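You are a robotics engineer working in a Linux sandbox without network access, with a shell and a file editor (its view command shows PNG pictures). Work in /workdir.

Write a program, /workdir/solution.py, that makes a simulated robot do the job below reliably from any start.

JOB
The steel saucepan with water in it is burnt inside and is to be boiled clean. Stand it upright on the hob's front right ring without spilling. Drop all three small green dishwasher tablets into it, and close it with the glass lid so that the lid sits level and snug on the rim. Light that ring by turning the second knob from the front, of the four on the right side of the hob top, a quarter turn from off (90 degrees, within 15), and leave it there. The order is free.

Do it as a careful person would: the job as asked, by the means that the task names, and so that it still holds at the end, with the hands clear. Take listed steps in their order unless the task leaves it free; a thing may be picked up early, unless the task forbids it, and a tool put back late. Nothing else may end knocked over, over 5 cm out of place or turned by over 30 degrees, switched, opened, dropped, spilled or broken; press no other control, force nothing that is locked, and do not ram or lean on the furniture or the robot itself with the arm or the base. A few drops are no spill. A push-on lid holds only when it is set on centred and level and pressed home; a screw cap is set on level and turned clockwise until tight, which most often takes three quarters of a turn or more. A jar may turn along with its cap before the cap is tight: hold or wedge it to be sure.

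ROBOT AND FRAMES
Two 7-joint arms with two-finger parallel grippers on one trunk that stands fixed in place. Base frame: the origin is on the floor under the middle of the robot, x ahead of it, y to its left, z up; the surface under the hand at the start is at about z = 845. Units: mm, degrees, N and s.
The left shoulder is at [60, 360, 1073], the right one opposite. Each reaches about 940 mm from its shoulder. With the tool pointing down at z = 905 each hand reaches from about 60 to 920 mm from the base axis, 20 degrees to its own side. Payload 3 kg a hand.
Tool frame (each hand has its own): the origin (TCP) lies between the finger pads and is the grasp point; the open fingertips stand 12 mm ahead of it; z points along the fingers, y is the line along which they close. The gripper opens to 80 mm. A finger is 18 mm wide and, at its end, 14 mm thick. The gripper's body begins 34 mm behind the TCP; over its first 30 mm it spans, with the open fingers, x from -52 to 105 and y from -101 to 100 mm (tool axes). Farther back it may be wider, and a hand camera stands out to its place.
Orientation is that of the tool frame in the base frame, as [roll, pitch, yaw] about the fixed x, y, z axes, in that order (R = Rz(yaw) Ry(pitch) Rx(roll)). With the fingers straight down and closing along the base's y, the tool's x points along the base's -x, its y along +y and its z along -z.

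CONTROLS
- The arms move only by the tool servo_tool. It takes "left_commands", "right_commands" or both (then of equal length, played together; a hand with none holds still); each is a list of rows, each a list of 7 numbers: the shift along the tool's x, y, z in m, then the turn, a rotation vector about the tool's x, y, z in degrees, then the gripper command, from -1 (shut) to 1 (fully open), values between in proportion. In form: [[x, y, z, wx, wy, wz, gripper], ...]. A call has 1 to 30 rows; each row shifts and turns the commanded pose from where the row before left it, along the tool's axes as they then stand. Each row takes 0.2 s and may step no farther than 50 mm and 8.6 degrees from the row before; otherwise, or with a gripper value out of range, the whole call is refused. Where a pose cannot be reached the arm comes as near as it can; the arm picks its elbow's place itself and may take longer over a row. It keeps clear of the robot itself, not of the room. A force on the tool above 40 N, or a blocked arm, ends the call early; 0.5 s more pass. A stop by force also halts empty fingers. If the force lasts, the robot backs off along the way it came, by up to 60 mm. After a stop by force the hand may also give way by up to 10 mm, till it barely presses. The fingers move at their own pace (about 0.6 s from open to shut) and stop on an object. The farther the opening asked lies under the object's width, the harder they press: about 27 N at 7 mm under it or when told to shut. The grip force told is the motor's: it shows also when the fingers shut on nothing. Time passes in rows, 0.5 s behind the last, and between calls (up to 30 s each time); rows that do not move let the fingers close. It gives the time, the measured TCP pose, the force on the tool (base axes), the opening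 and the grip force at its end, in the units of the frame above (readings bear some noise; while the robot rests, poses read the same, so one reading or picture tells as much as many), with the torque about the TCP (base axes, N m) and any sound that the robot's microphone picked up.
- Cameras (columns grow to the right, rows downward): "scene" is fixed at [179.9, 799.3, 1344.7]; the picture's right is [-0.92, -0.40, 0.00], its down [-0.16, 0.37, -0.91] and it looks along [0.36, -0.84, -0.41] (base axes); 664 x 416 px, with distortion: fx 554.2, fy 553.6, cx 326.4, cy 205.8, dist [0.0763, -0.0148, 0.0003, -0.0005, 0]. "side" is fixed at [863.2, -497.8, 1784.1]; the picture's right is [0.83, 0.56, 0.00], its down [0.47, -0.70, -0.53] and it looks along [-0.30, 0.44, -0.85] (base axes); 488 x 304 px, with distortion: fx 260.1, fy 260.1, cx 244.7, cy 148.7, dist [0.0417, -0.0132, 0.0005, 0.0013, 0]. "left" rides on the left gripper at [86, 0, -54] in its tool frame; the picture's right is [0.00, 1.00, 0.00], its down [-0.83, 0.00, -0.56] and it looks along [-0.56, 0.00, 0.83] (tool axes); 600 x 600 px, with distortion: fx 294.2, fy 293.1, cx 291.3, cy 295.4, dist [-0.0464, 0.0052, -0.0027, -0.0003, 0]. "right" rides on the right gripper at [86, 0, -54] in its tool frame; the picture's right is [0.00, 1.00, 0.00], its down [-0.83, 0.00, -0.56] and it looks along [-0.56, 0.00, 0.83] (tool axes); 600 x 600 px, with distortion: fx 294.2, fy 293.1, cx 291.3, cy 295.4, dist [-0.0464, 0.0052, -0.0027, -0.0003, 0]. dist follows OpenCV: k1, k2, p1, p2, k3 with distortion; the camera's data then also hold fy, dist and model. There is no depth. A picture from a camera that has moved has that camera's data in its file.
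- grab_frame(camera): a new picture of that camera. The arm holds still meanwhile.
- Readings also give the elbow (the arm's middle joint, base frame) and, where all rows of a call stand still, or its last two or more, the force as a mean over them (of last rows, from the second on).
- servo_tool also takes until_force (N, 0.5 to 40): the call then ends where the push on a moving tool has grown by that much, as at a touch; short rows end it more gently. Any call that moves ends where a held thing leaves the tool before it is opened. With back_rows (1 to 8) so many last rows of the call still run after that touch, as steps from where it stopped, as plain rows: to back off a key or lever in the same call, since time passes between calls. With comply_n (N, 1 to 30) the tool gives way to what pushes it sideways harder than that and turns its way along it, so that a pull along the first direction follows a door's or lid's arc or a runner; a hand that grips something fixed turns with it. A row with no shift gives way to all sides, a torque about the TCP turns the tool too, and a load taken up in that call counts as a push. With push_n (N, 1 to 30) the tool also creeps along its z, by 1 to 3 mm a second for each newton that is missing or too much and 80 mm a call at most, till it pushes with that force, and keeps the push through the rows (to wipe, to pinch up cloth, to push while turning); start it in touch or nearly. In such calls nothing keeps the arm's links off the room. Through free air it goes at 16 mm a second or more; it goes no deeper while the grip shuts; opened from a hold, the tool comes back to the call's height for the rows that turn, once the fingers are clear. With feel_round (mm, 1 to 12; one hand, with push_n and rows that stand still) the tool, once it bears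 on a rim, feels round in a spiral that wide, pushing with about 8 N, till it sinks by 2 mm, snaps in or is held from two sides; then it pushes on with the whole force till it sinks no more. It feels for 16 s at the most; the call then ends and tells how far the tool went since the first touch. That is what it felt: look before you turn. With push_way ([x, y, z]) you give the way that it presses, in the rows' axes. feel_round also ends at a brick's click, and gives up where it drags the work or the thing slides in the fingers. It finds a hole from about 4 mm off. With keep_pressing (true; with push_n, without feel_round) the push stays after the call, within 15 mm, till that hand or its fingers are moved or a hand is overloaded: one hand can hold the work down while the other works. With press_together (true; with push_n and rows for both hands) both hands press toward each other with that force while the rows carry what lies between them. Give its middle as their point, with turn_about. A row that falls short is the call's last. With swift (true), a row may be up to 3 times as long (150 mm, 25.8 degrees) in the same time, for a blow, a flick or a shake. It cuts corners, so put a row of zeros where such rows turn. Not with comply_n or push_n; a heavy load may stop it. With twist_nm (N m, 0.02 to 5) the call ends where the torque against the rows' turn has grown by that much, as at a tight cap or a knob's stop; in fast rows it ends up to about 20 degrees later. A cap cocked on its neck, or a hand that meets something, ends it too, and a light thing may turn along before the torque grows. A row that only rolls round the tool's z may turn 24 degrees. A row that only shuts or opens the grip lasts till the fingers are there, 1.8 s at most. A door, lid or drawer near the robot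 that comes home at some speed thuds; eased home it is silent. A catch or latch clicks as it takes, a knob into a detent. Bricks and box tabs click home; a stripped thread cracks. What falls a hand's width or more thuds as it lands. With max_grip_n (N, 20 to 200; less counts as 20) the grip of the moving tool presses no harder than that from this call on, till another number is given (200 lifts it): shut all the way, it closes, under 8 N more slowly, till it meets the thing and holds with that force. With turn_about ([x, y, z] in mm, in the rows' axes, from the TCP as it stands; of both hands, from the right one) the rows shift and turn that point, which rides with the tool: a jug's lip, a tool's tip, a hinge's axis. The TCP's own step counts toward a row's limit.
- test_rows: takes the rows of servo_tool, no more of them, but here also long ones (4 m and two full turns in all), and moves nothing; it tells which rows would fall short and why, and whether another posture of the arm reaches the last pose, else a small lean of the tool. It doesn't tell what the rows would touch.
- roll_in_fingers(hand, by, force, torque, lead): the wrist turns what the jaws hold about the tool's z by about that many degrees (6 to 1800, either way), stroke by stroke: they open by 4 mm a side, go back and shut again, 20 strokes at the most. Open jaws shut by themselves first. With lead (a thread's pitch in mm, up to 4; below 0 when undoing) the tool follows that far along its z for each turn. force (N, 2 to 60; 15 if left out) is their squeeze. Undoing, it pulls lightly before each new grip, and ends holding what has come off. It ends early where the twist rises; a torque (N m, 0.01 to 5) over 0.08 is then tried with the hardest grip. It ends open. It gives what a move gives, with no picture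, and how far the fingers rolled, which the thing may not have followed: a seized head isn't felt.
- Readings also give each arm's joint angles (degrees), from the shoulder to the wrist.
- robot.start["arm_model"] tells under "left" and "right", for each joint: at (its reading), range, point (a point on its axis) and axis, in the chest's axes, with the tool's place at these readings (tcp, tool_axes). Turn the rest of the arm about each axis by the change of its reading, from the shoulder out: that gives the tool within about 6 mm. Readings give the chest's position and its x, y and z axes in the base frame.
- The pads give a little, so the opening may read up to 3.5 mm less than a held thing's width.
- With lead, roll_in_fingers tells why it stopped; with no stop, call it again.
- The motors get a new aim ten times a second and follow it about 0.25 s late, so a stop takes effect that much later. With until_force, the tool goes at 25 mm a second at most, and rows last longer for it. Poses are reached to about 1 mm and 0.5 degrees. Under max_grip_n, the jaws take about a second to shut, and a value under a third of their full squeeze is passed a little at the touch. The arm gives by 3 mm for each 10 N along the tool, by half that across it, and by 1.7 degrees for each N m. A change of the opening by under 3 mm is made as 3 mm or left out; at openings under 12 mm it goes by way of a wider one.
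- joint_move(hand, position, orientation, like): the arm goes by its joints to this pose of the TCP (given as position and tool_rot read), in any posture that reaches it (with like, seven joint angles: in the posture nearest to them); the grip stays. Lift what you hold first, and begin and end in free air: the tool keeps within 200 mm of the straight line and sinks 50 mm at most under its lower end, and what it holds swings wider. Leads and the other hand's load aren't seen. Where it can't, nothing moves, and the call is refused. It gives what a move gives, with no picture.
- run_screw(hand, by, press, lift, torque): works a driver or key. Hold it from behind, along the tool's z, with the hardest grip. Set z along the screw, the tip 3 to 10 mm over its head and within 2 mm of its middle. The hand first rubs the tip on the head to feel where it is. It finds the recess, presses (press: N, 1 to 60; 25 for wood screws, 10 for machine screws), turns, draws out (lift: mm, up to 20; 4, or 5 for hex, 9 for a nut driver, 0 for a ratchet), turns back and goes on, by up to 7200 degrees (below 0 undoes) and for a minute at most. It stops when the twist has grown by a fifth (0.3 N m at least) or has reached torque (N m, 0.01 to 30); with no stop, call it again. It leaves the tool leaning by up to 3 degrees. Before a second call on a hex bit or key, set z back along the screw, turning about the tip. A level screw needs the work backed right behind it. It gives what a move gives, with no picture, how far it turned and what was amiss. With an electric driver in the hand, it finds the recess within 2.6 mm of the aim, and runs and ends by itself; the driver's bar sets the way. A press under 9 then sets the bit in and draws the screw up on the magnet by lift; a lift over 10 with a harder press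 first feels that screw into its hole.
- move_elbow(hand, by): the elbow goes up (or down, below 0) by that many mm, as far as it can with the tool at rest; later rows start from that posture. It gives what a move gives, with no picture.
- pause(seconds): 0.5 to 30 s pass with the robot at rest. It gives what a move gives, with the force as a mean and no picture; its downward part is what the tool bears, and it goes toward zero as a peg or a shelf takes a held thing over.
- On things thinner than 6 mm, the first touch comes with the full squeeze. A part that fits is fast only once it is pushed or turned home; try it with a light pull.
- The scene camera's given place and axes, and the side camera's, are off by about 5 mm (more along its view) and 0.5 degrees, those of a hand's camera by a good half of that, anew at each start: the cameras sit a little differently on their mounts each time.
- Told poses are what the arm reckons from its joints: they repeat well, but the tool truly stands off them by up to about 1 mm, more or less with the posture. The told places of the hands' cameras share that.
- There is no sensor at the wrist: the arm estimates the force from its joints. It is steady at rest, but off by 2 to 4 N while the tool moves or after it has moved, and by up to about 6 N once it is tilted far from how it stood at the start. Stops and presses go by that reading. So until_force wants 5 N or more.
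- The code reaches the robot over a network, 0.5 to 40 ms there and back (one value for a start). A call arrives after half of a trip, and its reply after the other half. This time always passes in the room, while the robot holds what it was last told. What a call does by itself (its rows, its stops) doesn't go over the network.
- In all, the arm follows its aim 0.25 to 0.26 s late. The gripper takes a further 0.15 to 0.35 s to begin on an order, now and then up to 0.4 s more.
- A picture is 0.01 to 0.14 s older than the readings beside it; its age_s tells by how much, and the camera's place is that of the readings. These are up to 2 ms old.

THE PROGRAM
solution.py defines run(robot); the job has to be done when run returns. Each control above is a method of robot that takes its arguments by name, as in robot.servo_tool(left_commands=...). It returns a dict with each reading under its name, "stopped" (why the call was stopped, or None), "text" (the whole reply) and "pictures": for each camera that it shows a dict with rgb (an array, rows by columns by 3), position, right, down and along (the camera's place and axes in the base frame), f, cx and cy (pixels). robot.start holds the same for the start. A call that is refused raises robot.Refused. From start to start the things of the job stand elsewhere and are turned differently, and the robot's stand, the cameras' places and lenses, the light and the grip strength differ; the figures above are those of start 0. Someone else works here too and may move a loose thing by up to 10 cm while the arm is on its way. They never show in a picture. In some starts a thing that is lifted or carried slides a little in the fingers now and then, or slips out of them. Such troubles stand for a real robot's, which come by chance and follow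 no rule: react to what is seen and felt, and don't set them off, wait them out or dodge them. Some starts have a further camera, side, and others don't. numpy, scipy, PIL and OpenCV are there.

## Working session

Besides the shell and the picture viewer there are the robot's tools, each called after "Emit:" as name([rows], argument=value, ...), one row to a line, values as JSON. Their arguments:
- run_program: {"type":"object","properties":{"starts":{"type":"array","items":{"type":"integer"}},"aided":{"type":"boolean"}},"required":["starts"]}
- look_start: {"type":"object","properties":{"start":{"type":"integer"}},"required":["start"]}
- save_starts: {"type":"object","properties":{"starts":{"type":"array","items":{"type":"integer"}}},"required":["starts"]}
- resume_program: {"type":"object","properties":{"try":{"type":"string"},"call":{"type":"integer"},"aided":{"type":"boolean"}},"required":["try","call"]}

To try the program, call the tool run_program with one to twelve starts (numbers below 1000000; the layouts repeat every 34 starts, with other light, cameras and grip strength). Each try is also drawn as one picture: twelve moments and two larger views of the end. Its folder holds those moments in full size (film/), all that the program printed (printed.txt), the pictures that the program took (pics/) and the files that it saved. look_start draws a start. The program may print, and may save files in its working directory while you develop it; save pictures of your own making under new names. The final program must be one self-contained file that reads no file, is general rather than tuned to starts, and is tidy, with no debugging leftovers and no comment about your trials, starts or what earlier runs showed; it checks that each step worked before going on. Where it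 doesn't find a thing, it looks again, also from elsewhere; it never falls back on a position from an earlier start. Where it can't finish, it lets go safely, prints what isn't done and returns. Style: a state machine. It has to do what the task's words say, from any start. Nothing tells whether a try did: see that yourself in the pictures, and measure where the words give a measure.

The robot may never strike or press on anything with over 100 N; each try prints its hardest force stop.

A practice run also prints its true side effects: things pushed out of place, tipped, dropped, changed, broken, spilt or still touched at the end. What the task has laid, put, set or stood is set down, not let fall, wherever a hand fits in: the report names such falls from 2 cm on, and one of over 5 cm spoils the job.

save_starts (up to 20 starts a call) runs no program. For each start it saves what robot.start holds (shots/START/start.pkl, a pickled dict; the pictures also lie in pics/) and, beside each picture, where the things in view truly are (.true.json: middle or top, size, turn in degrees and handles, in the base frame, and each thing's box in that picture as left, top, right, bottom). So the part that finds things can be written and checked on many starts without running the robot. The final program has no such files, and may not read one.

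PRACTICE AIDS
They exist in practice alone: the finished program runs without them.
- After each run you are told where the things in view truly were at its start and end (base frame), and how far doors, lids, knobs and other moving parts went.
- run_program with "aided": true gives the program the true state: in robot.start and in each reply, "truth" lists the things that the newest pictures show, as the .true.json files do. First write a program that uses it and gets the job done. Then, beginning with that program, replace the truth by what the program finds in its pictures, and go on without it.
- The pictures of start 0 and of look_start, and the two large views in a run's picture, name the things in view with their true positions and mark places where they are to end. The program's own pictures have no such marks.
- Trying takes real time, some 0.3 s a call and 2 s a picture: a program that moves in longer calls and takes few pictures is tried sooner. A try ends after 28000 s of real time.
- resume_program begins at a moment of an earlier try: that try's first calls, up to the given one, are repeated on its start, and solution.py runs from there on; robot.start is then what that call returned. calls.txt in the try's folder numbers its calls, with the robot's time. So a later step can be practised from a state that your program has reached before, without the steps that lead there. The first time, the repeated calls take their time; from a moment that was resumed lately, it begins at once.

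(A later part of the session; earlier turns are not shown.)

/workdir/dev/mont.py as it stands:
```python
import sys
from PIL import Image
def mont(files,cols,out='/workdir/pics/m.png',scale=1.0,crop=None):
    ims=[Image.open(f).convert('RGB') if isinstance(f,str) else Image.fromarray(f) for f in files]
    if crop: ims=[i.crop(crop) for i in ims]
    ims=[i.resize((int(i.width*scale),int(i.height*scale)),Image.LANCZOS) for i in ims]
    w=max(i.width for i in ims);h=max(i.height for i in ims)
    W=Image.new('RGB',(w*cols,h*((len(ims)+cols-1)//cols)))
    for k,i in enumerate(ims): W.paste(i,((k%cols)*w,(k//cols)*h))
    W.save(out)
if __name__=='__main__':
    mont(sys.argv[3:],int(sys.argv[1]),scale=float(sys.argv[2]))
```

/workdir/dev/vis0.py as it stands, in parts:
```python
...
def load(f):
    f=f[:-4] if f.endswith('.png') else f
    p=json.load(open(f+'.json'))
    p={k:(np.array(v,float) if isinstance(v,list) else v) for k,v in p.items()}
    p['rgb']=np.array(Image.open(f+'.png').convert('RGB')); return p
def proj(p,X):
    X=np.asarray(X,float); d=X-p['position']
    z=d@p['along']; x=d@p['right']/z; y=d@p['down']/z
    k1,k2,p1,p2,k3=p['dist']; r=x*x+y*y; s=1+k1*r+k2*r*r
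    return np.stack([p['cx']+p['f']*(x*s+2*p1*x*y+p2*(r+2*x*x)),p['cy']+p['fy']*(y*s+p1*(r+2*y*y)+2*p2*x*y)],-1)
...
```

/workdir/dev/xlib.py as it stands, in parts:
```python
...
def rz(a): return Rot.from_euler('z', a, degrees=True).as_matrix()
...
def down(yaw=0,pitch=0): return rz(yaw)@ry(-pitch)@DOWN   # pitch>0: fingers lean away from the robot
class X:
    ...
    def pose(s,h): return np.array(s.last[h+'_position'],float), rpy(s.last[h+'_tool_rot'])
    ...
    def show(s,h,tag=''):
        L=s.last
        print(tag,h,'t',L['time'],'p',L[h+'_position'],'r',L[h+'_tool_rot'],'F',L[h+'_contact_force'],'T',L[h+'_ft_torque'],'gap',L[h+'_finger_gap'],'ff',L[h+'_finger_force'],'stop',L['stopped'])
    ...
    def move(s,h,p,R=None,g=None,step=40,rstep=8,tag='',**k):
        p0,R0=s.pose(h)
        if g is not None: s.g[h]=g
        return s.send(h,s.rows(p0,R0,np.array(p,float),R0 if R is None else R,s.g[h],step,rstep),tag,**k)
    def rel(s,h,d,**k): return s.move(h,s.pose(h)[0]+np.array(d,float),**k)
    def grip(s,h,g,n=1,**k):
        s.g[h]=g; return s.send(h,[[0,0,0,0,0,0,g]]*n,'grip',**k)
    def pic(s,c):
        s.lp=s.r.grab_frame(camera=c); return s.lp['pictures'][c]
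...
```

Emit:
run_program(starts=[0], aided=true)

```text
start 0: the program ran to its end; ended at 55 s after 44 calls; force stops 0; side effects: none; picture: runs/005_start0/film.png
truly, at the start (base frame, mm): saucepan middle [566.0, -298.0, 894.0], turned -162.0 degrees; front right ring top [643.0, 297.0, 893.0], turned -90.0 degrees; dishwasher tablet middle [526.0, 8.0, 852.0], turned 148.0 degrees; dishwasher tablet middle [484.0, 164.0, 852.0], turned -61.0 degrees; dishwasher tablet middle [478.0, -75.0, 852.0], turned -178.0 degrees; saucepan lid middle [700.0, -21.0, 894.0], turned -90.0 degrees; front right hob knob middle [724.0, 124.0, 864.0], turned to 0.0 degrees (shut 0.0, open 160.0); hood visor middle [823.0, 369.0, 1523.0], slid to 0.0 (shut 0.0, open 140.0); medium burner cap middle [643.0, 297.0, 878.0], turned -90.0 degrees; front left hob knob middle [643.0, 124.0, 864.0], turned to 0.0 degrees (shut 0.0, open 160.0); steel trivet middle [701.0, -21.0, 855.0], turned -90.0 degrees; pan support middle [762.0, 298.0, 871.0], turned -90.0 degrees
truly, at the end (base frame, mm): saucepan middle [572.0, -291.0, 894.0], turned -169.0 degrees; front right ring top [643.0, 297.0, 893.0], turned -90.0 degrees; dishwasher tablet middle [526.0, 8.0, 852.0], turned 148.0 degrees; dishwasher tablet middle [484.0, 164.0, 852.0], turned -61.0 degrees; dishwasher tablet middle [478.0, -75.0, 852.0], turned -178.0 degrees; saucepan lid middle [700.0, -21.0, 894.0], turned -90.0 degrees; front right hob knob middle [724.0, 124.0, 864.0], turned to 93.5 degrees (shut 0.0, open 160.0); front left hob knob middle [643.0, 124.0, 864.0], turned to 0.0 degrees (shut 0.0, open 160.0); back left hob knob middle [804.0, 124.0, 864.0], turned to 0.0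 degrees (shut 0.0, open 160.0); steel trivet middle [701.0, -21.0, 855.0], turned -90.0 degrees; back right hob knob middle [884.0, 124.0, 864.0], turned to 0.0 degrees (shut 0.0, open 160.0); pan support middle [762.0, 298.0, 871.0], turned -90.0 degrees; medium burner cap middle [643.0, 297.0, 878.0], turned -90.0 degrees; tablet tub middle [865.0, -40.0, 855.0], turned -90.0 degrees; ignition button middle [950.0, 124.0, 859.0], slid to -0.0 (shut 0.0, open 3.0); small burner cap middle [884.0, 301.0, 878.0], turned -90.0 degrees
truly, parts that move: front right hob knob turns from 0 (shut) to 160 (open) degrees: 0 at the start, 0 to 93.5 on the way, 93.5 at the end; hood visor slides from 0 (shut) to 140 (open) mm: 0 at the start, 0 to 0 on the way, 0 at the end; front left hob knob turns from 0 (shut) to 160 (open) degrees: 0 at the start, 0 to 0 on the way, 0 at the end; top drawer slides from 0 (shut) to 475 (open) mm: 0 at the start, 0 to 0 on the way, 0 at the end; second drawer slides from 0 (shut) to 475 (open) mm: 0 at the start, 0 to 0 on the way, 0 at the end; back left hob knob turns from 0 (shut) to 160 (open) degrees: 0 at the start, 0 to 0 on the way, 0 at the end; back right hob knob turns from 0 (shut) to 160 (open) degrees: 0 at the start, 0 to 0 on the way, 0 at the end; ignition button slides from 0 (shut) to 3 (open) mm: -0 at the start, -0 to -0 on the way, -0 at the end
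 13, [841.0, 977.0], None)]
 right t 36.3 p [644.5, -355.0, 932.0] r [179.1, -0.2, 179.9] F [1.1, -1.9, -3.2] T [0.11, 0.0, -0.09] gap 4.2 ff 27.0 stop None
grip right t 38.3 p [644.7, -354.6, 932.9] r [178.4, -0.3, 179.8] F [-0.3, -0.4, -2.3] T [-0.02, -0.12, -0.14] gap 40.0 ff 0.0 stop None
 right t 39.2 p [645.0, -352.5, 1010.0] r [-180.0, -0.1, -179.8] F [-1.0, 0.1, -2.2] T [0.04, -0.16, -0.15] gap 40.0 ff 0.0 stop None
 left t 42.1 p [723.9, 123.4, 920.4] r [-179.9, -0.1, 89.8] F [1.1, 0.3, 0.9] T [-0.18, -0.02, -0.09] gap 31.9 ff 0.0 stop None
 left t 44.8 p [723.7, 124.3, 879.1] r [-180.0, 0.0, 90.1] F [1.3, 0.9, 1.8] T [-0.11, 0.07, -0.09] gap 31.9 ff 0.1 stop stopped in row 5 (left hand): the force on the tool changed by as much as was asked; the commanded pose now lies on the row's line, as far along as the tool got
grip left t 45.9 p [724.1, 124.3, 879.4] r [179.9, -0.1, 90.1] F [2.7, 0.8, 2.1] T [-0.11, 0.18, -0.16] gap 10.9 ff 26.7 stop None
 left t 47.0 p [724.0, 124.3, 879.4] r [180.0, 0.0, 105.1] F [0.8, 0.1, 1.9] T [-0.14, -0.1, 0.16] gap 10.9 ff 27.0 stop None
chest axes: [[1.0, 0.0, 0.0], [0.0, 1.0, 0.0], [0.0, 0.0, 1.0]]
 left t 48.1 p [723.9, 124.3, 879.4] r [180.0, 0.0, 120.2] F [0.9, 0.3, 2.3] T [-0.09, -0.06, 0.16] gap 10.9 ff 26.9 stop None
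chest axes: [[1.0, 0.0, 0.0], [0.0, 1.0, 0.0], [0.0, 0.0, 1.0]]
 left t 49.2 p [723.9, 124.3, 879.4] r [180.0, 0.0, 135.1] F [1.0, -0.8, 1.3] T [-0.23, -0.22, 0.15] gap 10.9 ff 27.1 stop None
chest axes: [[1.0, 0.0, 0.0], [0.0, 1.0, 0.0], [0.0, 0.0, 1.0]]
 left t 50.4 p [723.8, 124.2, 879.4] r [-180.0, 0.1, 149.9] F [0.0, 0.1, 1.4] T [-0.2, -0.44, -0.12] gap 10.9 ff 27.0 stop None
chest axes: [[1.0, 0.0, 0.0], [0.0, 1.0, 0.0], [0.0, 0.0, 1.0]]
 left t 51.5 p [723.8, 124.1, 879.4] r [180.0, 0.1, 165.3] F [1.3, -0.4, 2.0] T [-0.09, 0.17, 0.08] gap 10.9 ff 26.7 stop None
chest axes: [[1.0, 0.0, 0.0], [0.0, 1.0, 0.0], [0.0, 0.0, 1.0]]
 left t 52.6 p [723.8, 124.1, 879.5] r [-180.0, 0.1, -179.7] F [2.6, -1.6, -0.1] T [-0.03, 0.03, 0.01] gap 10.9 ff 27.0 stop None
chest axes: [[1.0, 0.0, -0.0001], [0.0, 1.0, 0.0], [0.0001, 0.0, 1.0]]
   TRUTH [([724.0, 124.0, 864.0], None, None, None, 93.3)]
grip left t 53.7 p [723.6, 124.6, 879.1] r [180.0, 0.1, -179.6] F [0.9, 0.4, 0.3] T [-0.1, 0.02, 0.07] gap 31.9 ff 0.1 stop None
 left t 54.6 p [723.6, 124.8, 959.0] r [-180.0, 0.2, -179.7] F [1.0, 0.2, 0.6] T [-0.12, 0.0, -0.03] gap 31.9 ff 0.1 stop None
   TRUTH [([724.0, 124.0, 864.0], None, None, None, 93.5)]
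```

```bash
cd /workdir; d=$(ls -d runs/* | tail -1); head -28 $d/printed.txt | cut -c1-170; python3 dev/mont.py 4 0.7 $(ls $d/pics/*.png | grep -v '/000_')
```

```text
 right t 2.0 p [645.0, -354.6, 989.8] r [-180.0, -0.1, -180.0] F [-0.9, 1.2, -0.3] T [-0.25, -0.01, -0.04] gap 40.0 ff 0.1 stop None
 right t 5.6 p [645.4, -353.7, 913.4] r [-180.0, 0.0, -180.0] F [0.4, 1.2, -1.0] T [-0.21, -0.12, 0.06] gap 40.0 ff 0.0 stop None
grip right t 6.7 p [644.4, -353.4, 913.6] r [179.5, 0.0, -179.3] F [-3.3, 1.1, -0.5] T [0.2, -0.35, 0.38] gap 3.9 ff 26.6 stop None
pause right t 8.2 p [644.6, -353.5, 913.6] r [179.5, -0.1, -179.4] F [-2.9, 1.3, -0.2] T [0.14, 0.02, 0.36] gap 3.8 ff 26.9 stop None
 right t 9.2 p [644.5, -353.6, 919.2] r [-179.3, 0.0, -179.9] F [0.5, 0.8, -8.9] T [-0.59, -0.1, -0.02] gap 3.8 ff 27.1 stop None
 right t 10.1 p [644.9, -354.1, 929.1] r [-179.3, 0.2, -179.9] F [0.1, 0.8, -9.6] T [-0.7, -0.07, -0.1] gap 4.6 ff 27.0 stop None
 right t 11.0 p [645.2, -353.8, 936.9] r [179.9, 0.2, -179.9] F [0.5, 1.7, -9.9] T [-0.66, -0.09, -0.11] gap 5.8 ff 26.5 stop None
 right t 11.9 p [644.7, -353.7, 944.5] r [180.0, 0.2, -179.9] F [-0.1, 0.1, -10.7] T [-0.62, -0.01, -0.13] gap 6.6 ff 26.8 stop None
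   TRUTH [([572.0, -295.0, 909.0], -167.0, 12, [843.0, 975.0], None)]
pause right t 15.4 p [644.8, -354.0, 945.0] r [180.0, 0.2, -179.9] F [-0.3, -0.1, -10.5] T [-0.58, -0.02, -0.12] gap 6.8 ff 26.9 stop None
   TRUTH [([572.0, -296.0, 909.0], -167.0, 12, [843.0, 976.0], None)]
 right t 17.6 p [645.4, -353.9, 916.3] r [179.4, -0.2, 179.9] F [1.6, -1.5, -3.0] T [-0.19, 0.17, -0.1] gap 3.6 ff 27.1 stop None
grip right t 19.5 p [645.2, -353.6, 916.7] r [179.5, 0.0, 179.9] F [0.1, -0.1, -1.2] T [-0.15, 0.02, -0.14] gap 39.6 ff 0.0 stop None
 right t 20.4 p [644.2, -353.2, 995.7] r [-180.0, 0.2, 179.9] F [0.0, 0.3, -1.7] T [-0.09, -0.07, -0.08] gap 39.6 ff 0.0 stop None
 right t 21.1 p [645.4, -353.6, 990.0] r [179.9, 0.2, 179.9] F [0.1, 0.0, -0.4] T [-0.1, 0.11, 0.0] gap 39.6 ff 0.0 stop None
 right t 24.1 p [644.9, -354.1, 928.0] r [-179.9, -0.2, 179.9] F [-0.9, 0.0, -0.2] T [-0.16, -0.07, 0.02] gap 39.6 ff 0.2 stop None
grip right t 25.5 p [645.0, -354.3, 927.7] r [179.4, -0.1, 179.8] F [0.2, -0.7, 0.0] T [0.2, -0.01, -0.04] gap 4.6 ff 26.3 stop None
pause right t 27.0 p [645.0, -354.3, 927.7] r [179.5, -0.1, 179.8] F [0.0, -0.6, -0.1] T [0.19, -0.02, -0.05] gap 4.6 ff 27.3 stop None
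 right t 27.9 p [644.8, -354.2, 934.2] r [180.0, -0.2, 179.9] F [0.3, 2.5, -6.8] T [-0.03, 0.09, -0.06] gap 4.2 ff 26.9 stop None
 right t 28.8 p [644.5, -354.7, 940.7] r [-179.1, -0.2, -180.0] F [0.1, 0.2, -9.9] T [-0.61, 0.03, -0.01] gap 4.2 ff 26.6 stop None
 right t 29.7 p [644.1, -354.6, 951.5] r [-179.8, -0.3, -179.9] F [-0.9, 0.3, -9.7] T [-0.64, 0.07, -0.03] gap 5.5 ff 27.0 stop None
 right t 30.6 p [645.3, -354.9, 960.0] r [-179.8, -0.2, 180.0] F [-0.3, -0.2, -9.9] T [-0.64, -0.05, -0.09] gap 6.5 ff 26.6 stop None
   TRUTH [([574.0, -299.0, 909.0], -168.0, 13, [841.0, 977.0], None)]
pause right t 34.2 p [645.2, -355.0, 959.9] r [-179.9, -0.2, 180.0] F [-0.3, -0.9, -9.3] T [-0.66, -0.06, -0.12] gap 6.5 ff 27.1 stop None
   TRUTH [([574.0, -299.0, 909.0], -168.0, 13, [841.0, 977.0], None)]
 right t 36.3 p [644.5, -355.0, 932.0] r [179.1, -0.2, 179.9] F [1.1, -1.9, -3.2] T [0.11, 0.0, -0.09] gap 4.2 ff 27.0 stop None
grip right t 38.3 p [644.7, -354.6, 932.9] r [178.4, -0.3, 179.8] F [-0.3, -0.4, -2.3] T [-0.02, -0.12, -0.14] gap 40.0 ff 0.0 stop None
 right t 39.2 p [645.0, -352.5, 1010.0] r [-180.0, -0.1, -179.8] F [-1.0, 0.1, -2.2] T [0.04, -0.16, -0.15] gap 40.0 ff 0.0 stop None
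```

View /workdir/pics/m.png

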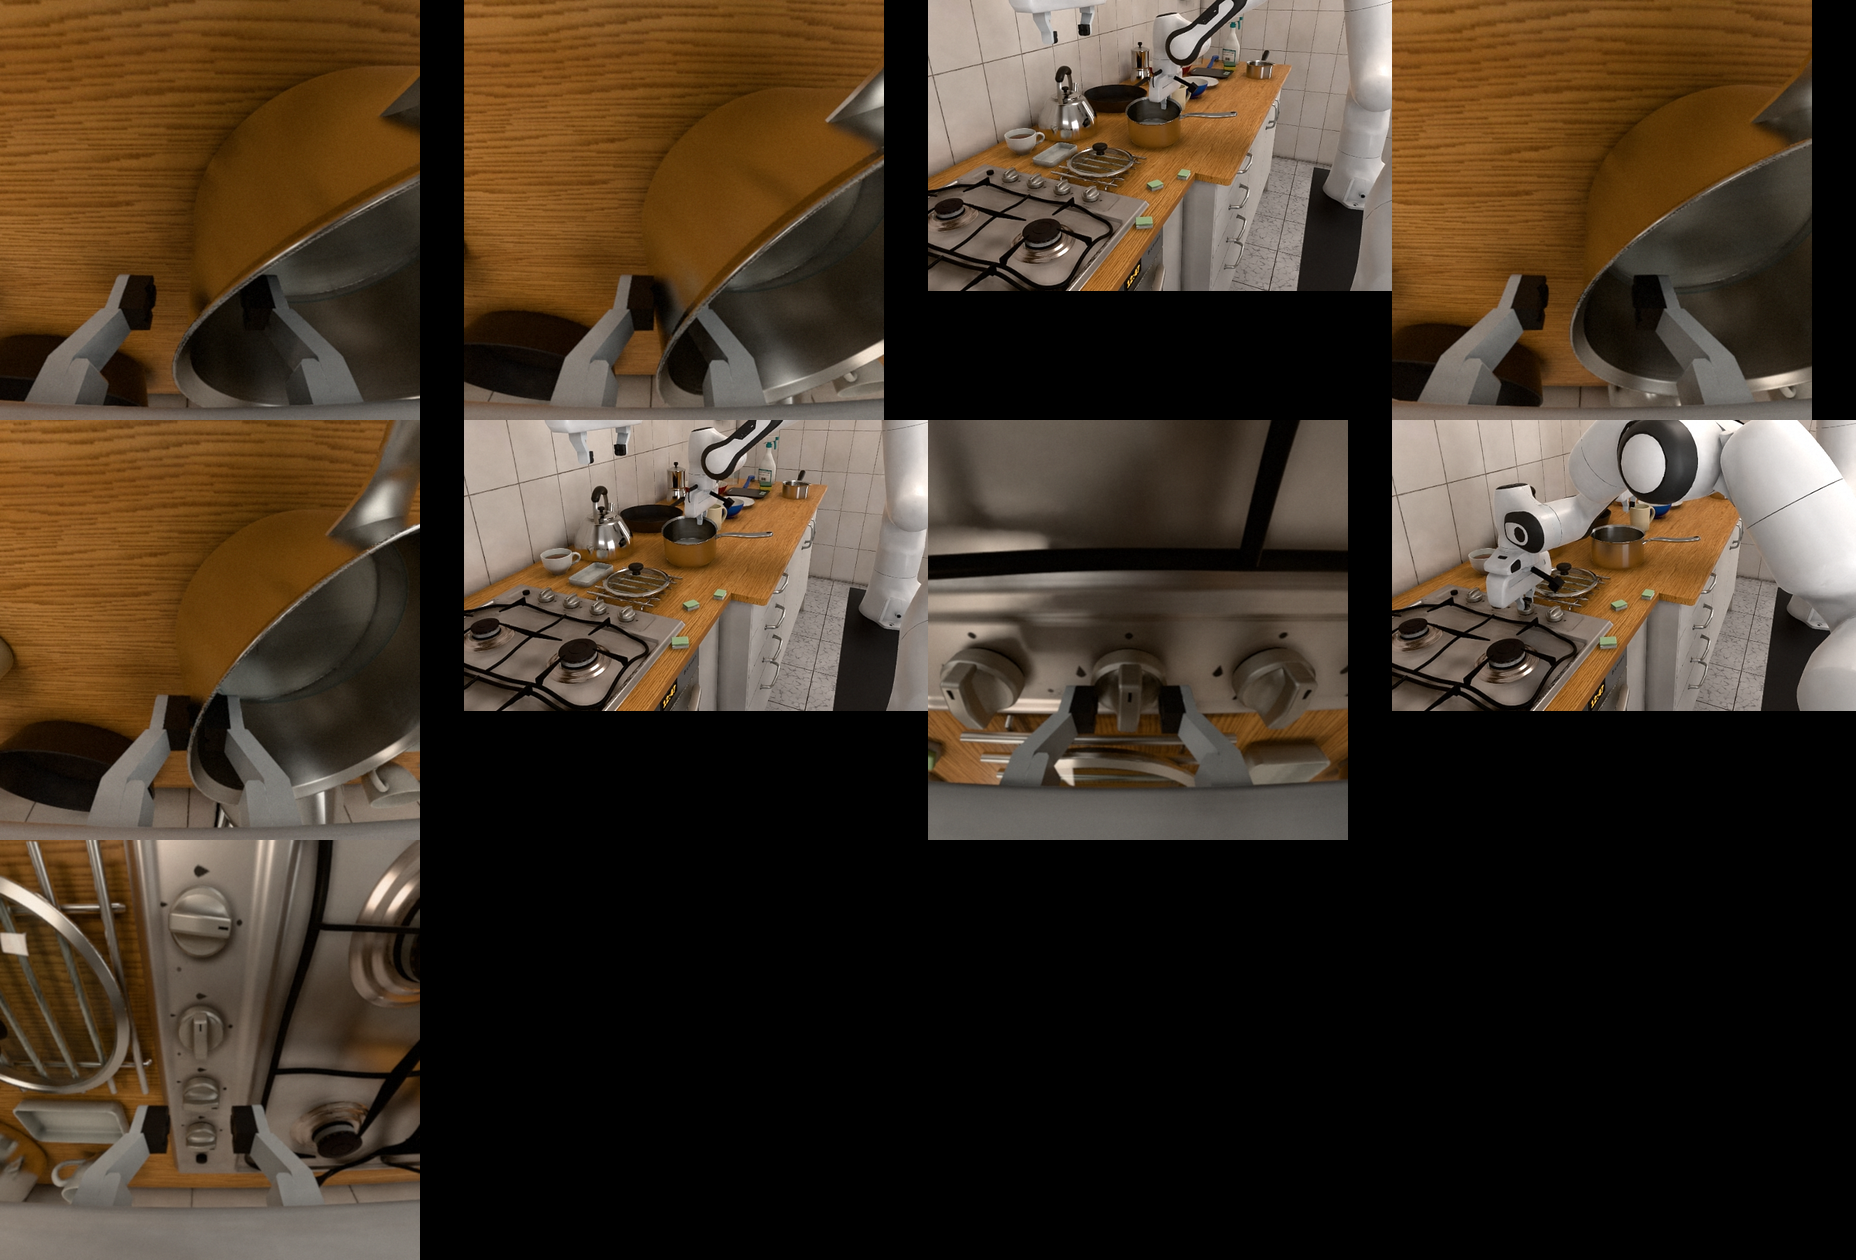

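```bash
cd /workdir/dev; cat > t.py <<'E'
from vis0 import *; from mont import mont
d='../runs/004_start0/pics/'
c=np.array([645,-272,0.]);a=np.radians(-162.3);u=np.array([np.cos(a),np.sin(a),0]);v=np.array([-u[1],u[0],0])
def rect(p,O,A,B,na,nb,s=4):
    i,j=np.meshgrid(np.arange(na*s)/s,np.arange(nb*s)/s)
    m=proj(p,O+i[...,None]*A+j[...,None]*B).astype('f4')
    im=cv2.remap(p['rgb'],m,None,cv2.INTER_CUBIC)
    for k in range(0,na,20): im[:,k*s]=im[:,k*s]//2+100
    for k in range(0,nb,10): im[k*s]=im[k*s]//2+100
    return im
p=load(d+'007_right')
A=rect(p,c+60*u+[0,0,960],u,np.array([0,0,-1.]),220,60)
p=load('../shots/0/pics/000_right')
B=rect(p,c+60*u-30*v+[0,0,932],u,v,220,60)
p=load('../shots/9/pics/000_scene'); C=cv2.resize(p['rgb'][0:170,360:580],None,fx=2,fy=2,interpolation=cv2.INTER_CUBIC)
p=load('../runs/004_start0/pics/041_scene'); D=cv2.resize(p['rgb'][80:250,30:250],None,fx=2,fy=2,interpolation=cv2.INTER_CUBIC)
Image.fromarray(np.vstack([A,B,np.hstack([C,D])])).save('../pics/m.png')
E
python3 t.py
```

```text
(no output)
```

View /workdir/pics/m.png

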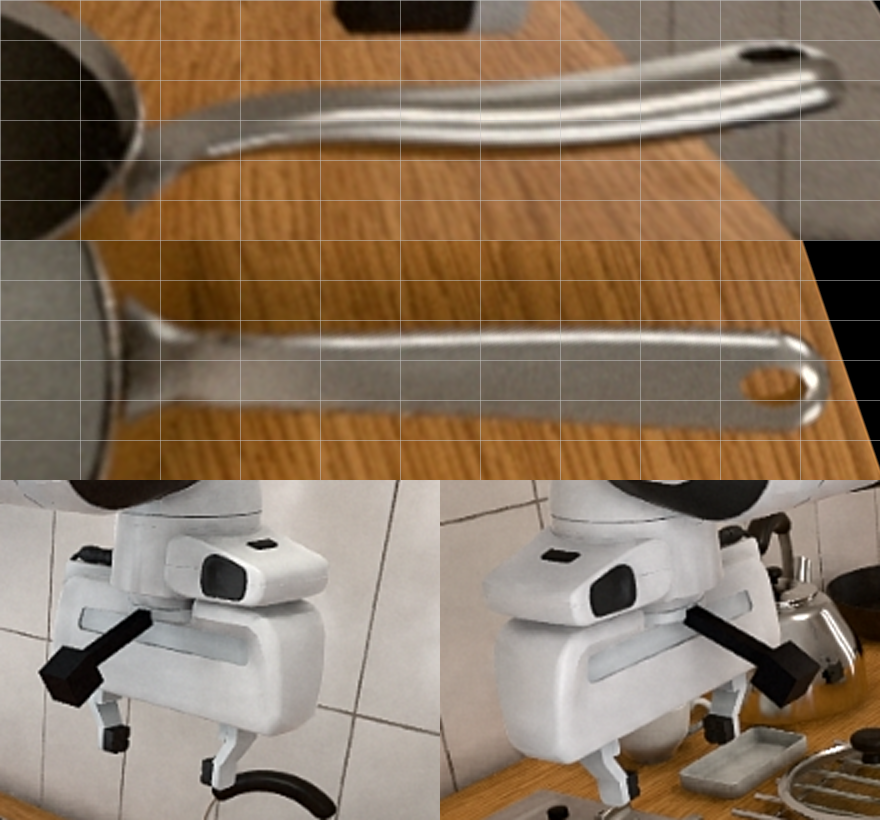

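```bash
cd /workdir/dev; cat >> xlib.py <<'E'
def panT(x,c='scene'):
    x.pic(c); t=[t for t in x.lp['truth'] if t['name']=='saucepan'][0]
    a=np.radians(t['yaw']); u=np.array([np.cos(a),np.sin(a),0]); C=np.array(t['centre'])-83*u
    print('   PAN',C,t['yaw'],t['tilt'],t['foot_top_z']); return C,t['yaw']
def path_rows(poses,g):
    out=[]
    for (p0,R0),(p1,R1) in zip(poses,poses[1:]):
        out.append([float(v) for v in list(R0.T@(p1-p0)/1000)+list(Rot.from_matrix(R0.T@R1).as_rotvec(degrees=True))+[g]])
    return out
def rigid(x,hs,piv,d,ang,n,**k):
    piv=np.array(piv,float); d=np.array(d,float); cm={}
    for h in hs:
        p,R=x.pose(h)
        cm[h+'_commands']=path_rows([(piv+d*t+rz(ang*t)@(p-piv),rz(ang*t)@R) for t in np.linspace(0,1,n+1)],x.g[h])
    x.last=x.r.servo_tool(**cm,**k)
    for h in hs: x.show(h)
E
cat > e3.py <<'E'
def run(robot):
    x=X(robot); st=robot.start
    c=np.array([645.,-272.,0]); a=np.radians(-162); u=np.array([np.cos(a),np.sin(a),0])
    g=c+u*140
    x.move('right',[g[0],g[1],990],down(18),g=0.3)
    x.move('right',[g[0],g[1],928],down(18),step=20)
    x.grip('right',-1)
    rigid(x,['right'],c,[0,-40,0],0,8); C,a=panT(x)
    rigid(x,['right'],C,[0,0,0],-90-a,20); C,a=panT(x)
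    rigid(x,['right'],C,[-50,0,0],0,8); C,a=panT(x)
    rigid(x,['right'],C,[0,40,0],0,8); C,a=panT(x)
    x.grip('right',0.3); C,a=panT(x)
    u=rz(a)@[1,0,0]; C[2]=0
    x.rel('right',[0,0,50])
    x.move('right',C+u*190+[0,0,990],down(a+180)); x.move('right',C+u*190+[0,0,928])
    R=down(a+90,20)
    x.move('left',C-u*81+[0,0,1100],R,g=0); x.move('left',C-u*81+[0,0,922]-R[:,2]*60); x.move('left',C-u*81+[0,0,922],step=15)
    x.grip('left',-1); x.grip('right',-1)
    B=['left','right']
    rigid(x,B,C,[0,0,20],0,5); panT(x)
    rigid(x,B,C,[0,0,80],0,8); panT(x)
    rigid(x,B,C,[643-C[0],297-C[1],0],0,30); panT(x)
    rigid(x,B,C,[0,0,-40],0,5)
    rigid(x,B,C,[0,0,-25],0,8,until_force=6); panT(x)
    x.g={'left':0,'right':0.3}
    rigid(x,B,C,[0,0,0],0,3)
    rigid(x,B,C,[0,0,100],0,5); panT(x)
E
cat xlib.py e3.py > ../solution.py
```

```text
(no output)
```

Emit:
run_program(starts=[0], aided=true)

```text
start 0: the program ran to its end; ended at 45 s after 33 calls; force stops 0; side effects: none; picture: runs/006_start0/film.png
truly, at the start (base frame, mm): saucepan middle [566.0, -298.0, 894.0], turned -162.0 degrees; front right ring top [643.0, 297.0, 893.0], turned -90.0 degrees; dishwasher tablet middle [526.0, 8.0, 852.0], turned 148.0 degrees; dishwasher tablet middle [484.0, 164.0, 852.0], turned -61.0 degrees; dishwasher tablet middle [478.0, -75.0, 852.0], turned -178.0 degrees; saucepan lid middle [700.0, -21.0, 894.0], turned -90.0 degrees; front right hob knob middle [724.0, 124.0, 864.0], turned to 0.0 degrees (shut 0.0, open 160.0); hood visor middle [823.0, 369.0, 1523.0], slid to 0.0 (shut 0.0, open 140.0); medium burner cap middle [643.0, 297.0, 878.0], turned -90.0 degrees; front left hob knob middle [643.0, 124.0, 864.0], turned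 to 0.0 degrees (shut 0.0, open 160.0); steel trivet middle [701.0, -21.0, 855.0], turned -90.0 degrees; pan support middle [762.0, 298.0, 871.0], turned -90.0 degrees
truly, at the end (base frame, mm): saucepan middle [639.0, 214.0, 942.0], turned -92.0 degrees; front right ring top [643.0, 297.0, 893.0], turned -90.0 degrees; dishwasher tablet middle [526.0, 8.0, 852.0], turned 148.0 degrees; dishwasher tablet middle [484.0, 164.0, 852.0], turned -61.0 degrees; dishwasher tablet middle [478.0, -75.0, 852.0], turned -178.0 degrees; saucepan lid middle [700.0, -21.0, 894.0], turned -90.0 degrees; front right hob knob middle [724.0, 124.0, 864.0], turned to 0.0 degrees (shut 0.0, open 160.0); medium burner cap middle [643.0, 297.0, 878.0], turned -90.0 degrees; front left hob knob middle [643.0, 124.0, 864.0], turned to 0.0 degrees (shut 0.0, open 160.0); large burner cap middle [641.0, 527.0, 878.0], turned -90.0 degrees; pan support middle [762.0, 298.0, 871.0], turned -90.0 degrees; steel trivet middle [701.0, -21.0, 855.0], turned -90.0 degrees; back left hob knob middle [804.0, 124.0, 864.0], turned to 0.0 degrees (shut 0.0, open 160.0); pan support middle [762.0, 525.0, 871.0], turned -90.0 degrees; small burner cap middle [884.0, 301.0, 878.0], turned -90.0 degrees; back right hob knob middle [884.0, 124.0, 864.0], turned to 0.0 degrees (shut 0.0, open 160.0)
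truly, parts that move: front right hob knob turns from 0 (shut) to 160 (open) degrees: 0 at the start, 0 to 0 on the way, 0 at the end; hood visor slides from 0 (shut) to 140 (open) mm: 0 at the start, 0 to 0 on the way, 0 at the end; front left hob knob turns from 0 (shut) to 160 (open) degrees: 0 at the start, 0 to 0 on the way, 0 at the end; top drawer slides from 0 (shut) to 475 (open) mm: 0 at the start, 0 to 0 on the way, 0 at the end; second drawer slides from 0 (shut) to 475 (open) mm: 0 at the start, 0 to 0 on the way, 0 at the end; back left hob knob turns from 0 (shut) to 160 (open) degrees: 0 at the start, 0 to 0 on the way, 0 at the end; back right hob knob turns from 0 (shut) to 160 (open) degrees: 0 at the start, 0 to 0 on the way, 0 at the end
[592.1, -461.6, 927.9] r [-179.7, 0.4, -92.7] F [0.0, -0.4, 0.2] T [-0.09, -0.09, -0.12] gap 23.8 ff 26.7 stop None
 left t 29.9 p [607.4, -190.0, 942.4] r [-179.4, 19.9, 176.9] F [-0.8, -0.2, -4.7] T [-0.54, -0.05, -0.19] gap 5.1 ff 27.2 stop None
 right t 29.9 p [592.8, -461.2, 947.5] r [-179.7, 0.5, -92.6] F [0.0, 1.1, -6.4] T [-0.07, -0.09, -0.14] gap 23.8 ff 27.3 stop None
   PAN [ 603.3 -272.1  913. ] -93.0 0 [864.0, 963.0]
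 left t 32.0 p [607.5, -190.4, 1022.6] r [-179.8, 19.9, 176.7] F [0.3, 2.1, -3.5] T [-0.51, 0.04, -0.42] gap 5.2 ff 27.4 stop None
 right t 32.0 p [592.6, -461.7, 1027.8] r [-179.8, 0.5, -92.7] F [0.9, -1.9, -6.2] T [-0.14, 0.01, -0.18] gap 23.8 ff 27.1 stop None
   PAN [ 603.3 -273.1  994. ] -93.0 0 [944.0, 1043.0]
 left t 38.6 p [643.1, 378.3, 1024.4] r [179.6, 20.2, 177.2] F [1.0, 1.0, -5.4] T [-0.17, -0.13, 0.04] gap 5.1 ff 27.3 stop None
 right t 38.6 p [634.7, 106.9, 1023.5] r [179.9, 0.3, -92.8] F [-0.3, -2.8, -3.8] T [0.17, 0.0, -0.18] gap 23.8 ff 26.4 stop None
   PAN [640.9 295.9 992. ] -92.0 1 [938.0, 1045.0]
 left t 40.1 p [642.4, 378.8, 984.7] r [179.6, 20.2, 177.3] F [1.6, 2.5, -4.3] T [-0.18, 0.02, 0.06] gap 5.1 ff 26.8 stop None
 right t 40.1 p [634.8, 107.3, 984.1] r [180.0, 0.3, -92.6] F [-1.0, -2.6, -2.3] T [0.1, 0.07, -0.05] gap 23.8 ff 27.1 stop None
 left t 41.8 p [642.5, 378.3, 974.2] r [179.6, 20.2, 177.4] F [1.9, 1.8, -2.6] T [-0.47, 0.2, 0.25] gap 5.1 ff 26.7 stop stopped in row 6 (right hand): the force on the tool changed by as much as was asked; the commanded pose now lies on the row's line, as far along as the tool got
 right t 41.8 p [635.4, 107.3, 974.1] r [180.0, 0.3, -92.5] F [-0.1, -1.7, -3.2] T [-0.01, -0.1, 0.04] gap 23.8 ff 26.8 stop stopped in row 6 (right hand): the force on the tool changed by as much as was asked; the commanded pose now lies on the row's line, as far along as the tool got
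   PAN [641.9 296.9 942. ] -92.0 1 [889.0, 995.0]
 left t 43.6 p [642.2, 377.3, 973.4] r [179.9, 20.0, 176.9] F [0.6, 0.7, 1.2] T [-0.02, 0.14, 0.05] gap 40.0 ff 0.0 stop None
 right t 43.6 p [634.8, 108.1, 974.3] r [-179.9, 0.3, -92.5] F [0.5, 0.6, -0.7] T [-0.16, 0.11, -0.03] gap 51.8 ff 0.1 stop None
 left t 45.1 p [641.7, 377.6, 1073.5] r [179.9, 20.0, 176.9] F [0.6, 0.5, -0.5] T [-0.11, -0.01, 0.06] gap 40.0 ff 0.0 stop None
 right t 45.1 p [634.9, 107.5, 1074.1] r [-180.0, 0.4, -92.5] F [1.5, -0.7, -1.8] T [0.0, 0.08, 0.03] gap 51.8 ff 0.0 stop None
   PAN [641.9 296.9 942. ] -92.0 0 [893.0, 991.0]
```

```bash
cd /workdir; d=$(ls -d runs/* | tail -1); head -30 $d/printed.txt | cut -c1-150; python3 dev/mont.py 3 0.7 $(ls $d/pics/*.png | grep -v '/000_' | tail -6)
```

```text
 right t 1.7 p [511.8, -314.9, 990.3] r [179.9, 0.2, -162.0] F [-0.1, -0.2, -0.3] T [-0.02, -0.02, 0.0] gap 52.0 ff 0.0 stop None
 right t 3.2 p [511.2, -315.8, 927.5] r [180.0, -0.4, -162.1] F [-0.6, 0.4, -0.6] T [-0.06, -0.08, -0.1] gap 52.0 ff 0.1 stop None
grip right t 4.8 p [511.1, -315.7, 927.3] r [179.9, -0.4, -162.1] F [-0.4, 0.1, -0.7] T [-0.22, -0.15, -0.23] gap 20.6 ff 26.9 stop None
 right t 6.9 p [511.8, -355.5, 927.1] r [179.9, -0.4, -161.6] F [0.8, 3.2, -0.7] T [-0.15, 0.14, 0.18] gap 20.7 ff 26.7 stop None
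   PAN [ 644.  -307.6  894. ] -160.0 0 [845.0, 942.0]
 right t 11.5 p [644.0, -450.1, 927.4] r [179.7, -0.7, -92.3] F [-0.3, -1.4, -1.8] T [-0.09, 0.03, -0.34] gap 20.6 ff 27.4 stop None
   PAN [ 653.8 -310.2  894. ] -94.0 0 [845.0, 942.0]
 right t 13.6 p [594.9, -450.6, 927.0] r [179.9, -0.7, -92.6] F [4.1, 1.1, 0.9] T [-0.11, -0.04, -0.5] gap 20.6 ff 27.3 stop None
   PAN [ 604.8 -311.2  894. ] -94.0 0 [845.0, 942.0]
 right t 15.8 p [594.3, -411.1, 927.3] r [179.8, -0.6, -92.2] F [0.3, -2.7, -2.1] T [0.02, -0.16, -0.25] gap 20.6 ff 27.8 stop None
   PAN [ 602.3 -271.1  894. ] -93.0 0 [845.0, 943.0]
grip right t 17.1 p [594.4, -410.5, 928.6] r [179.9, -0.7, -92.3] F [-0.1, -0.8, -2.3] T [0.03, -0.08, -0.17] gap 51.6 ff 0.1 stop None
   PAN [ 602.3 -271.1  894. ] -93.0 0 [845.0, 942.0]
 right t 18.1 p [593.8, -410.5, 978.1] r [179.9, -0.7, -92.3] F [0.0, 0.3, -0.8] T [-0.13, 0.02, -0.2] gap 51.6 ff 0.1 stop None
 right t 19.0 p [592.6, -460.7, 990.0] r [-179.7, 0.5, -92.6] F [0.5, 1.0, -1.5] T [-0.29, 0.11, -0.15] gap 51.6 ff 0.0 stop None
 right t 19.9 p [592.2, -461.7, 927.7] r [-179.7, 0.4, -92.6] F [0.2, -0.2, 0.8] T [-0.05, 0.08, -0.18] gap 51.6 ff 0.0 stop None
 left t 23.0 p [606.4, -189.8, 1099.6] r [-180.0, 19.9, 177.2] F [0.7, 0.4, 0.1] T [-0.17, 0.04, -0.08] gap 40.0 ff 0.1 stop None
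 left t 24.3 p [585.9, -190.0, 978.1] r [-179.9, 20.0, 177.1] F [0.2, 0.1, 0.5] T [-0.13, 0.03, 0.2] gap 40.0 ff 0.2 stop None
 left t 25.6 p [607.0, -190.4, 922.2] r [-179.9, 19.9, 177.1] F [0.6, 0.0, 0.7] T [-0.08, -0.03, -0.02] gap 40.0 ff 0.0 stop None
grip left t 26.9 p [606.6, -190.2, 922.2] r [-179.4, 19.9, 176.9] F [-0.7, 1.4, 0.9] T [-0.53, 0.11, -0.09] gap 5.1 ff 26.8 stop None
grip right t 28.3 p [592.1, -461.6, 927.9] r [-179.7, 0.4, -92.7] F [0.0, -0.4, 0.2] T [-0.09, -0.09, -0.12] gap 23.8 ff 26.7 stop None
 left t 29.9 p [607.4, -190.0, 942.4] r [-179.4, 19.9, 176.9] F [-0.8, -0.2, -4.7] T [-0.54, -0.05, -0.19] gap 5.1 ff 27.2 stop None
 right t 29.9 p [592.8, -461.2, 947.5] r [-179.7, 0.5, -92.6] F [0.0, 1.1, -6.4] T [-0.07, -0.09, -0.14] gap 23.8 ff 27.3 stop None
   PAN [ 603.3 -272.1  913. ] -93.0 0 [864.0, 963.0]
 left t 32.0 p [607.5, -190.4, 1022.6] r [-179.8, 19.9, 176.7] F [0.3, 2.1, -3.5] T [-0.51, 0.04, -0.42] gap 5.2 ff 27.4 stop None
 right t 32.0 p [592.6, -461.7, 1027.8] r [-179.8, 0.5, -92.7] F [0.9, -1.9, -6.2] T [-0.14, 0.01, -0.18] gap 23.8 ff 27.1 stop None
   PAN [ 603.3 -273.1  994. ] -93.0 0 [944.0, 1043.0]
 left t 38.6 p [643.1, 378.3, 1024.4] r [179.6, 20.2, 177.2] F [1.0, 1.0, -5.4] T [-0.17, -0.13, 0.04] gap 5.1 ff 27.3 stop None
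 right t 38.6 p [634.7, 106.9, 1023.5] r [179.9, 0.3, -92.8] F [-0.3, -2.8, -3.8] T [0.17, 0.0, -0.18] gap 23.8 ff 26.4 stop None
   PAN [640.9 295.9 992. ] -92.0 1 [938.0, 1045.0]
```

View /workdir/pics/m.png

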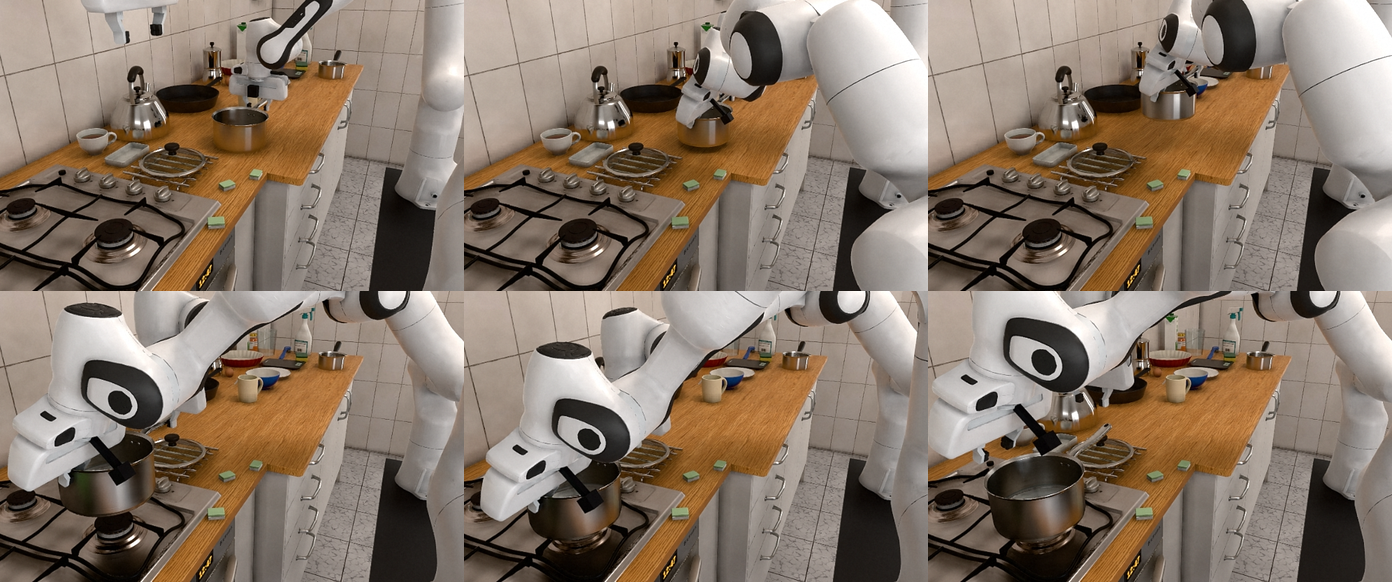

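```bash
cd /workdir/dev; tail -3 ../runs/006_start0/calls.txt; cat > e4.py <<'E'
def lidT(x,c='left'):
    x.pic(c); print('   LID',[(t['centre'],t.get('tilt'),t.get('foot_top_z')) for t in x.lp['truth'] if t['name'] in('saucepan lid','saucepan')])
    return np.array([t for t in x.lp['truth'] if t['name']=='saucepan lid'][0]['handles'][0])
def run(robot):
    x=X(robot); x.show=lambda h,tag='': print(h[0],x.last[h+'_position'],x.last[h+'_contact_force'],x.last[h+'_ft_torque'],x.last[h+'_finger_gap'],(x.last['stopped'] or '')[:20]) if tag else None
    x.move('right',[450,-400,1150],down(0))
    x.move('left',[484,164,1080],down(0))
    x.move('left',[484,164,920],down(-61),g=0.4); x.pic('left')
    x.move('left',[484,164,860],step=15,until_force=8,tag='t'); x.grip('left',-1); x.pic('left')
    x.rel('left',[0,0,190]); x.move('left',[642,297,1050],down(0)); x.pic('left')
    x.move('left',[642,297,968],tag='t'); x.pic('left'); x.grip('left',0); print(x.last['text'][-200:]); x.move('left',[670,297,1150],g=1); x.pic('left')
    print([t for t in x.lp['truth'] if 'tablet' in t['name']])
    x.move('left',[700,-21,1050],down(0)); x.move('left',[700,-21,980]); x.pic('left')
    k=np.array([700,-21,917.])
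    for off in ([0,0],[4,0],[0,8],[-12,0]):
        x.move('left',k+[0,0,40],g=1); x.move('left',k,step=15,until_force=8,tag='t'); x.grip('left',-1)
        x.move('left',[k[0],k[1],1075],tag='lift'); lidT(x)
        x.move('left',[642+off[0],297+off[1],1075]); lidT(x)
        x.move('left',[642+off[0],297+off[1],1020],step=5,until_force=7,tag='down'); lidT(x)
        x.grip('left',1); x.move('left',[660,297,1130]); k=lidT(x)
E
cat xlib.py e4.py > ../solution.py
```

```text
31 43.6 s servo_tool
32 45.1 s servo_tool
33 45.1 s grab_frame
```

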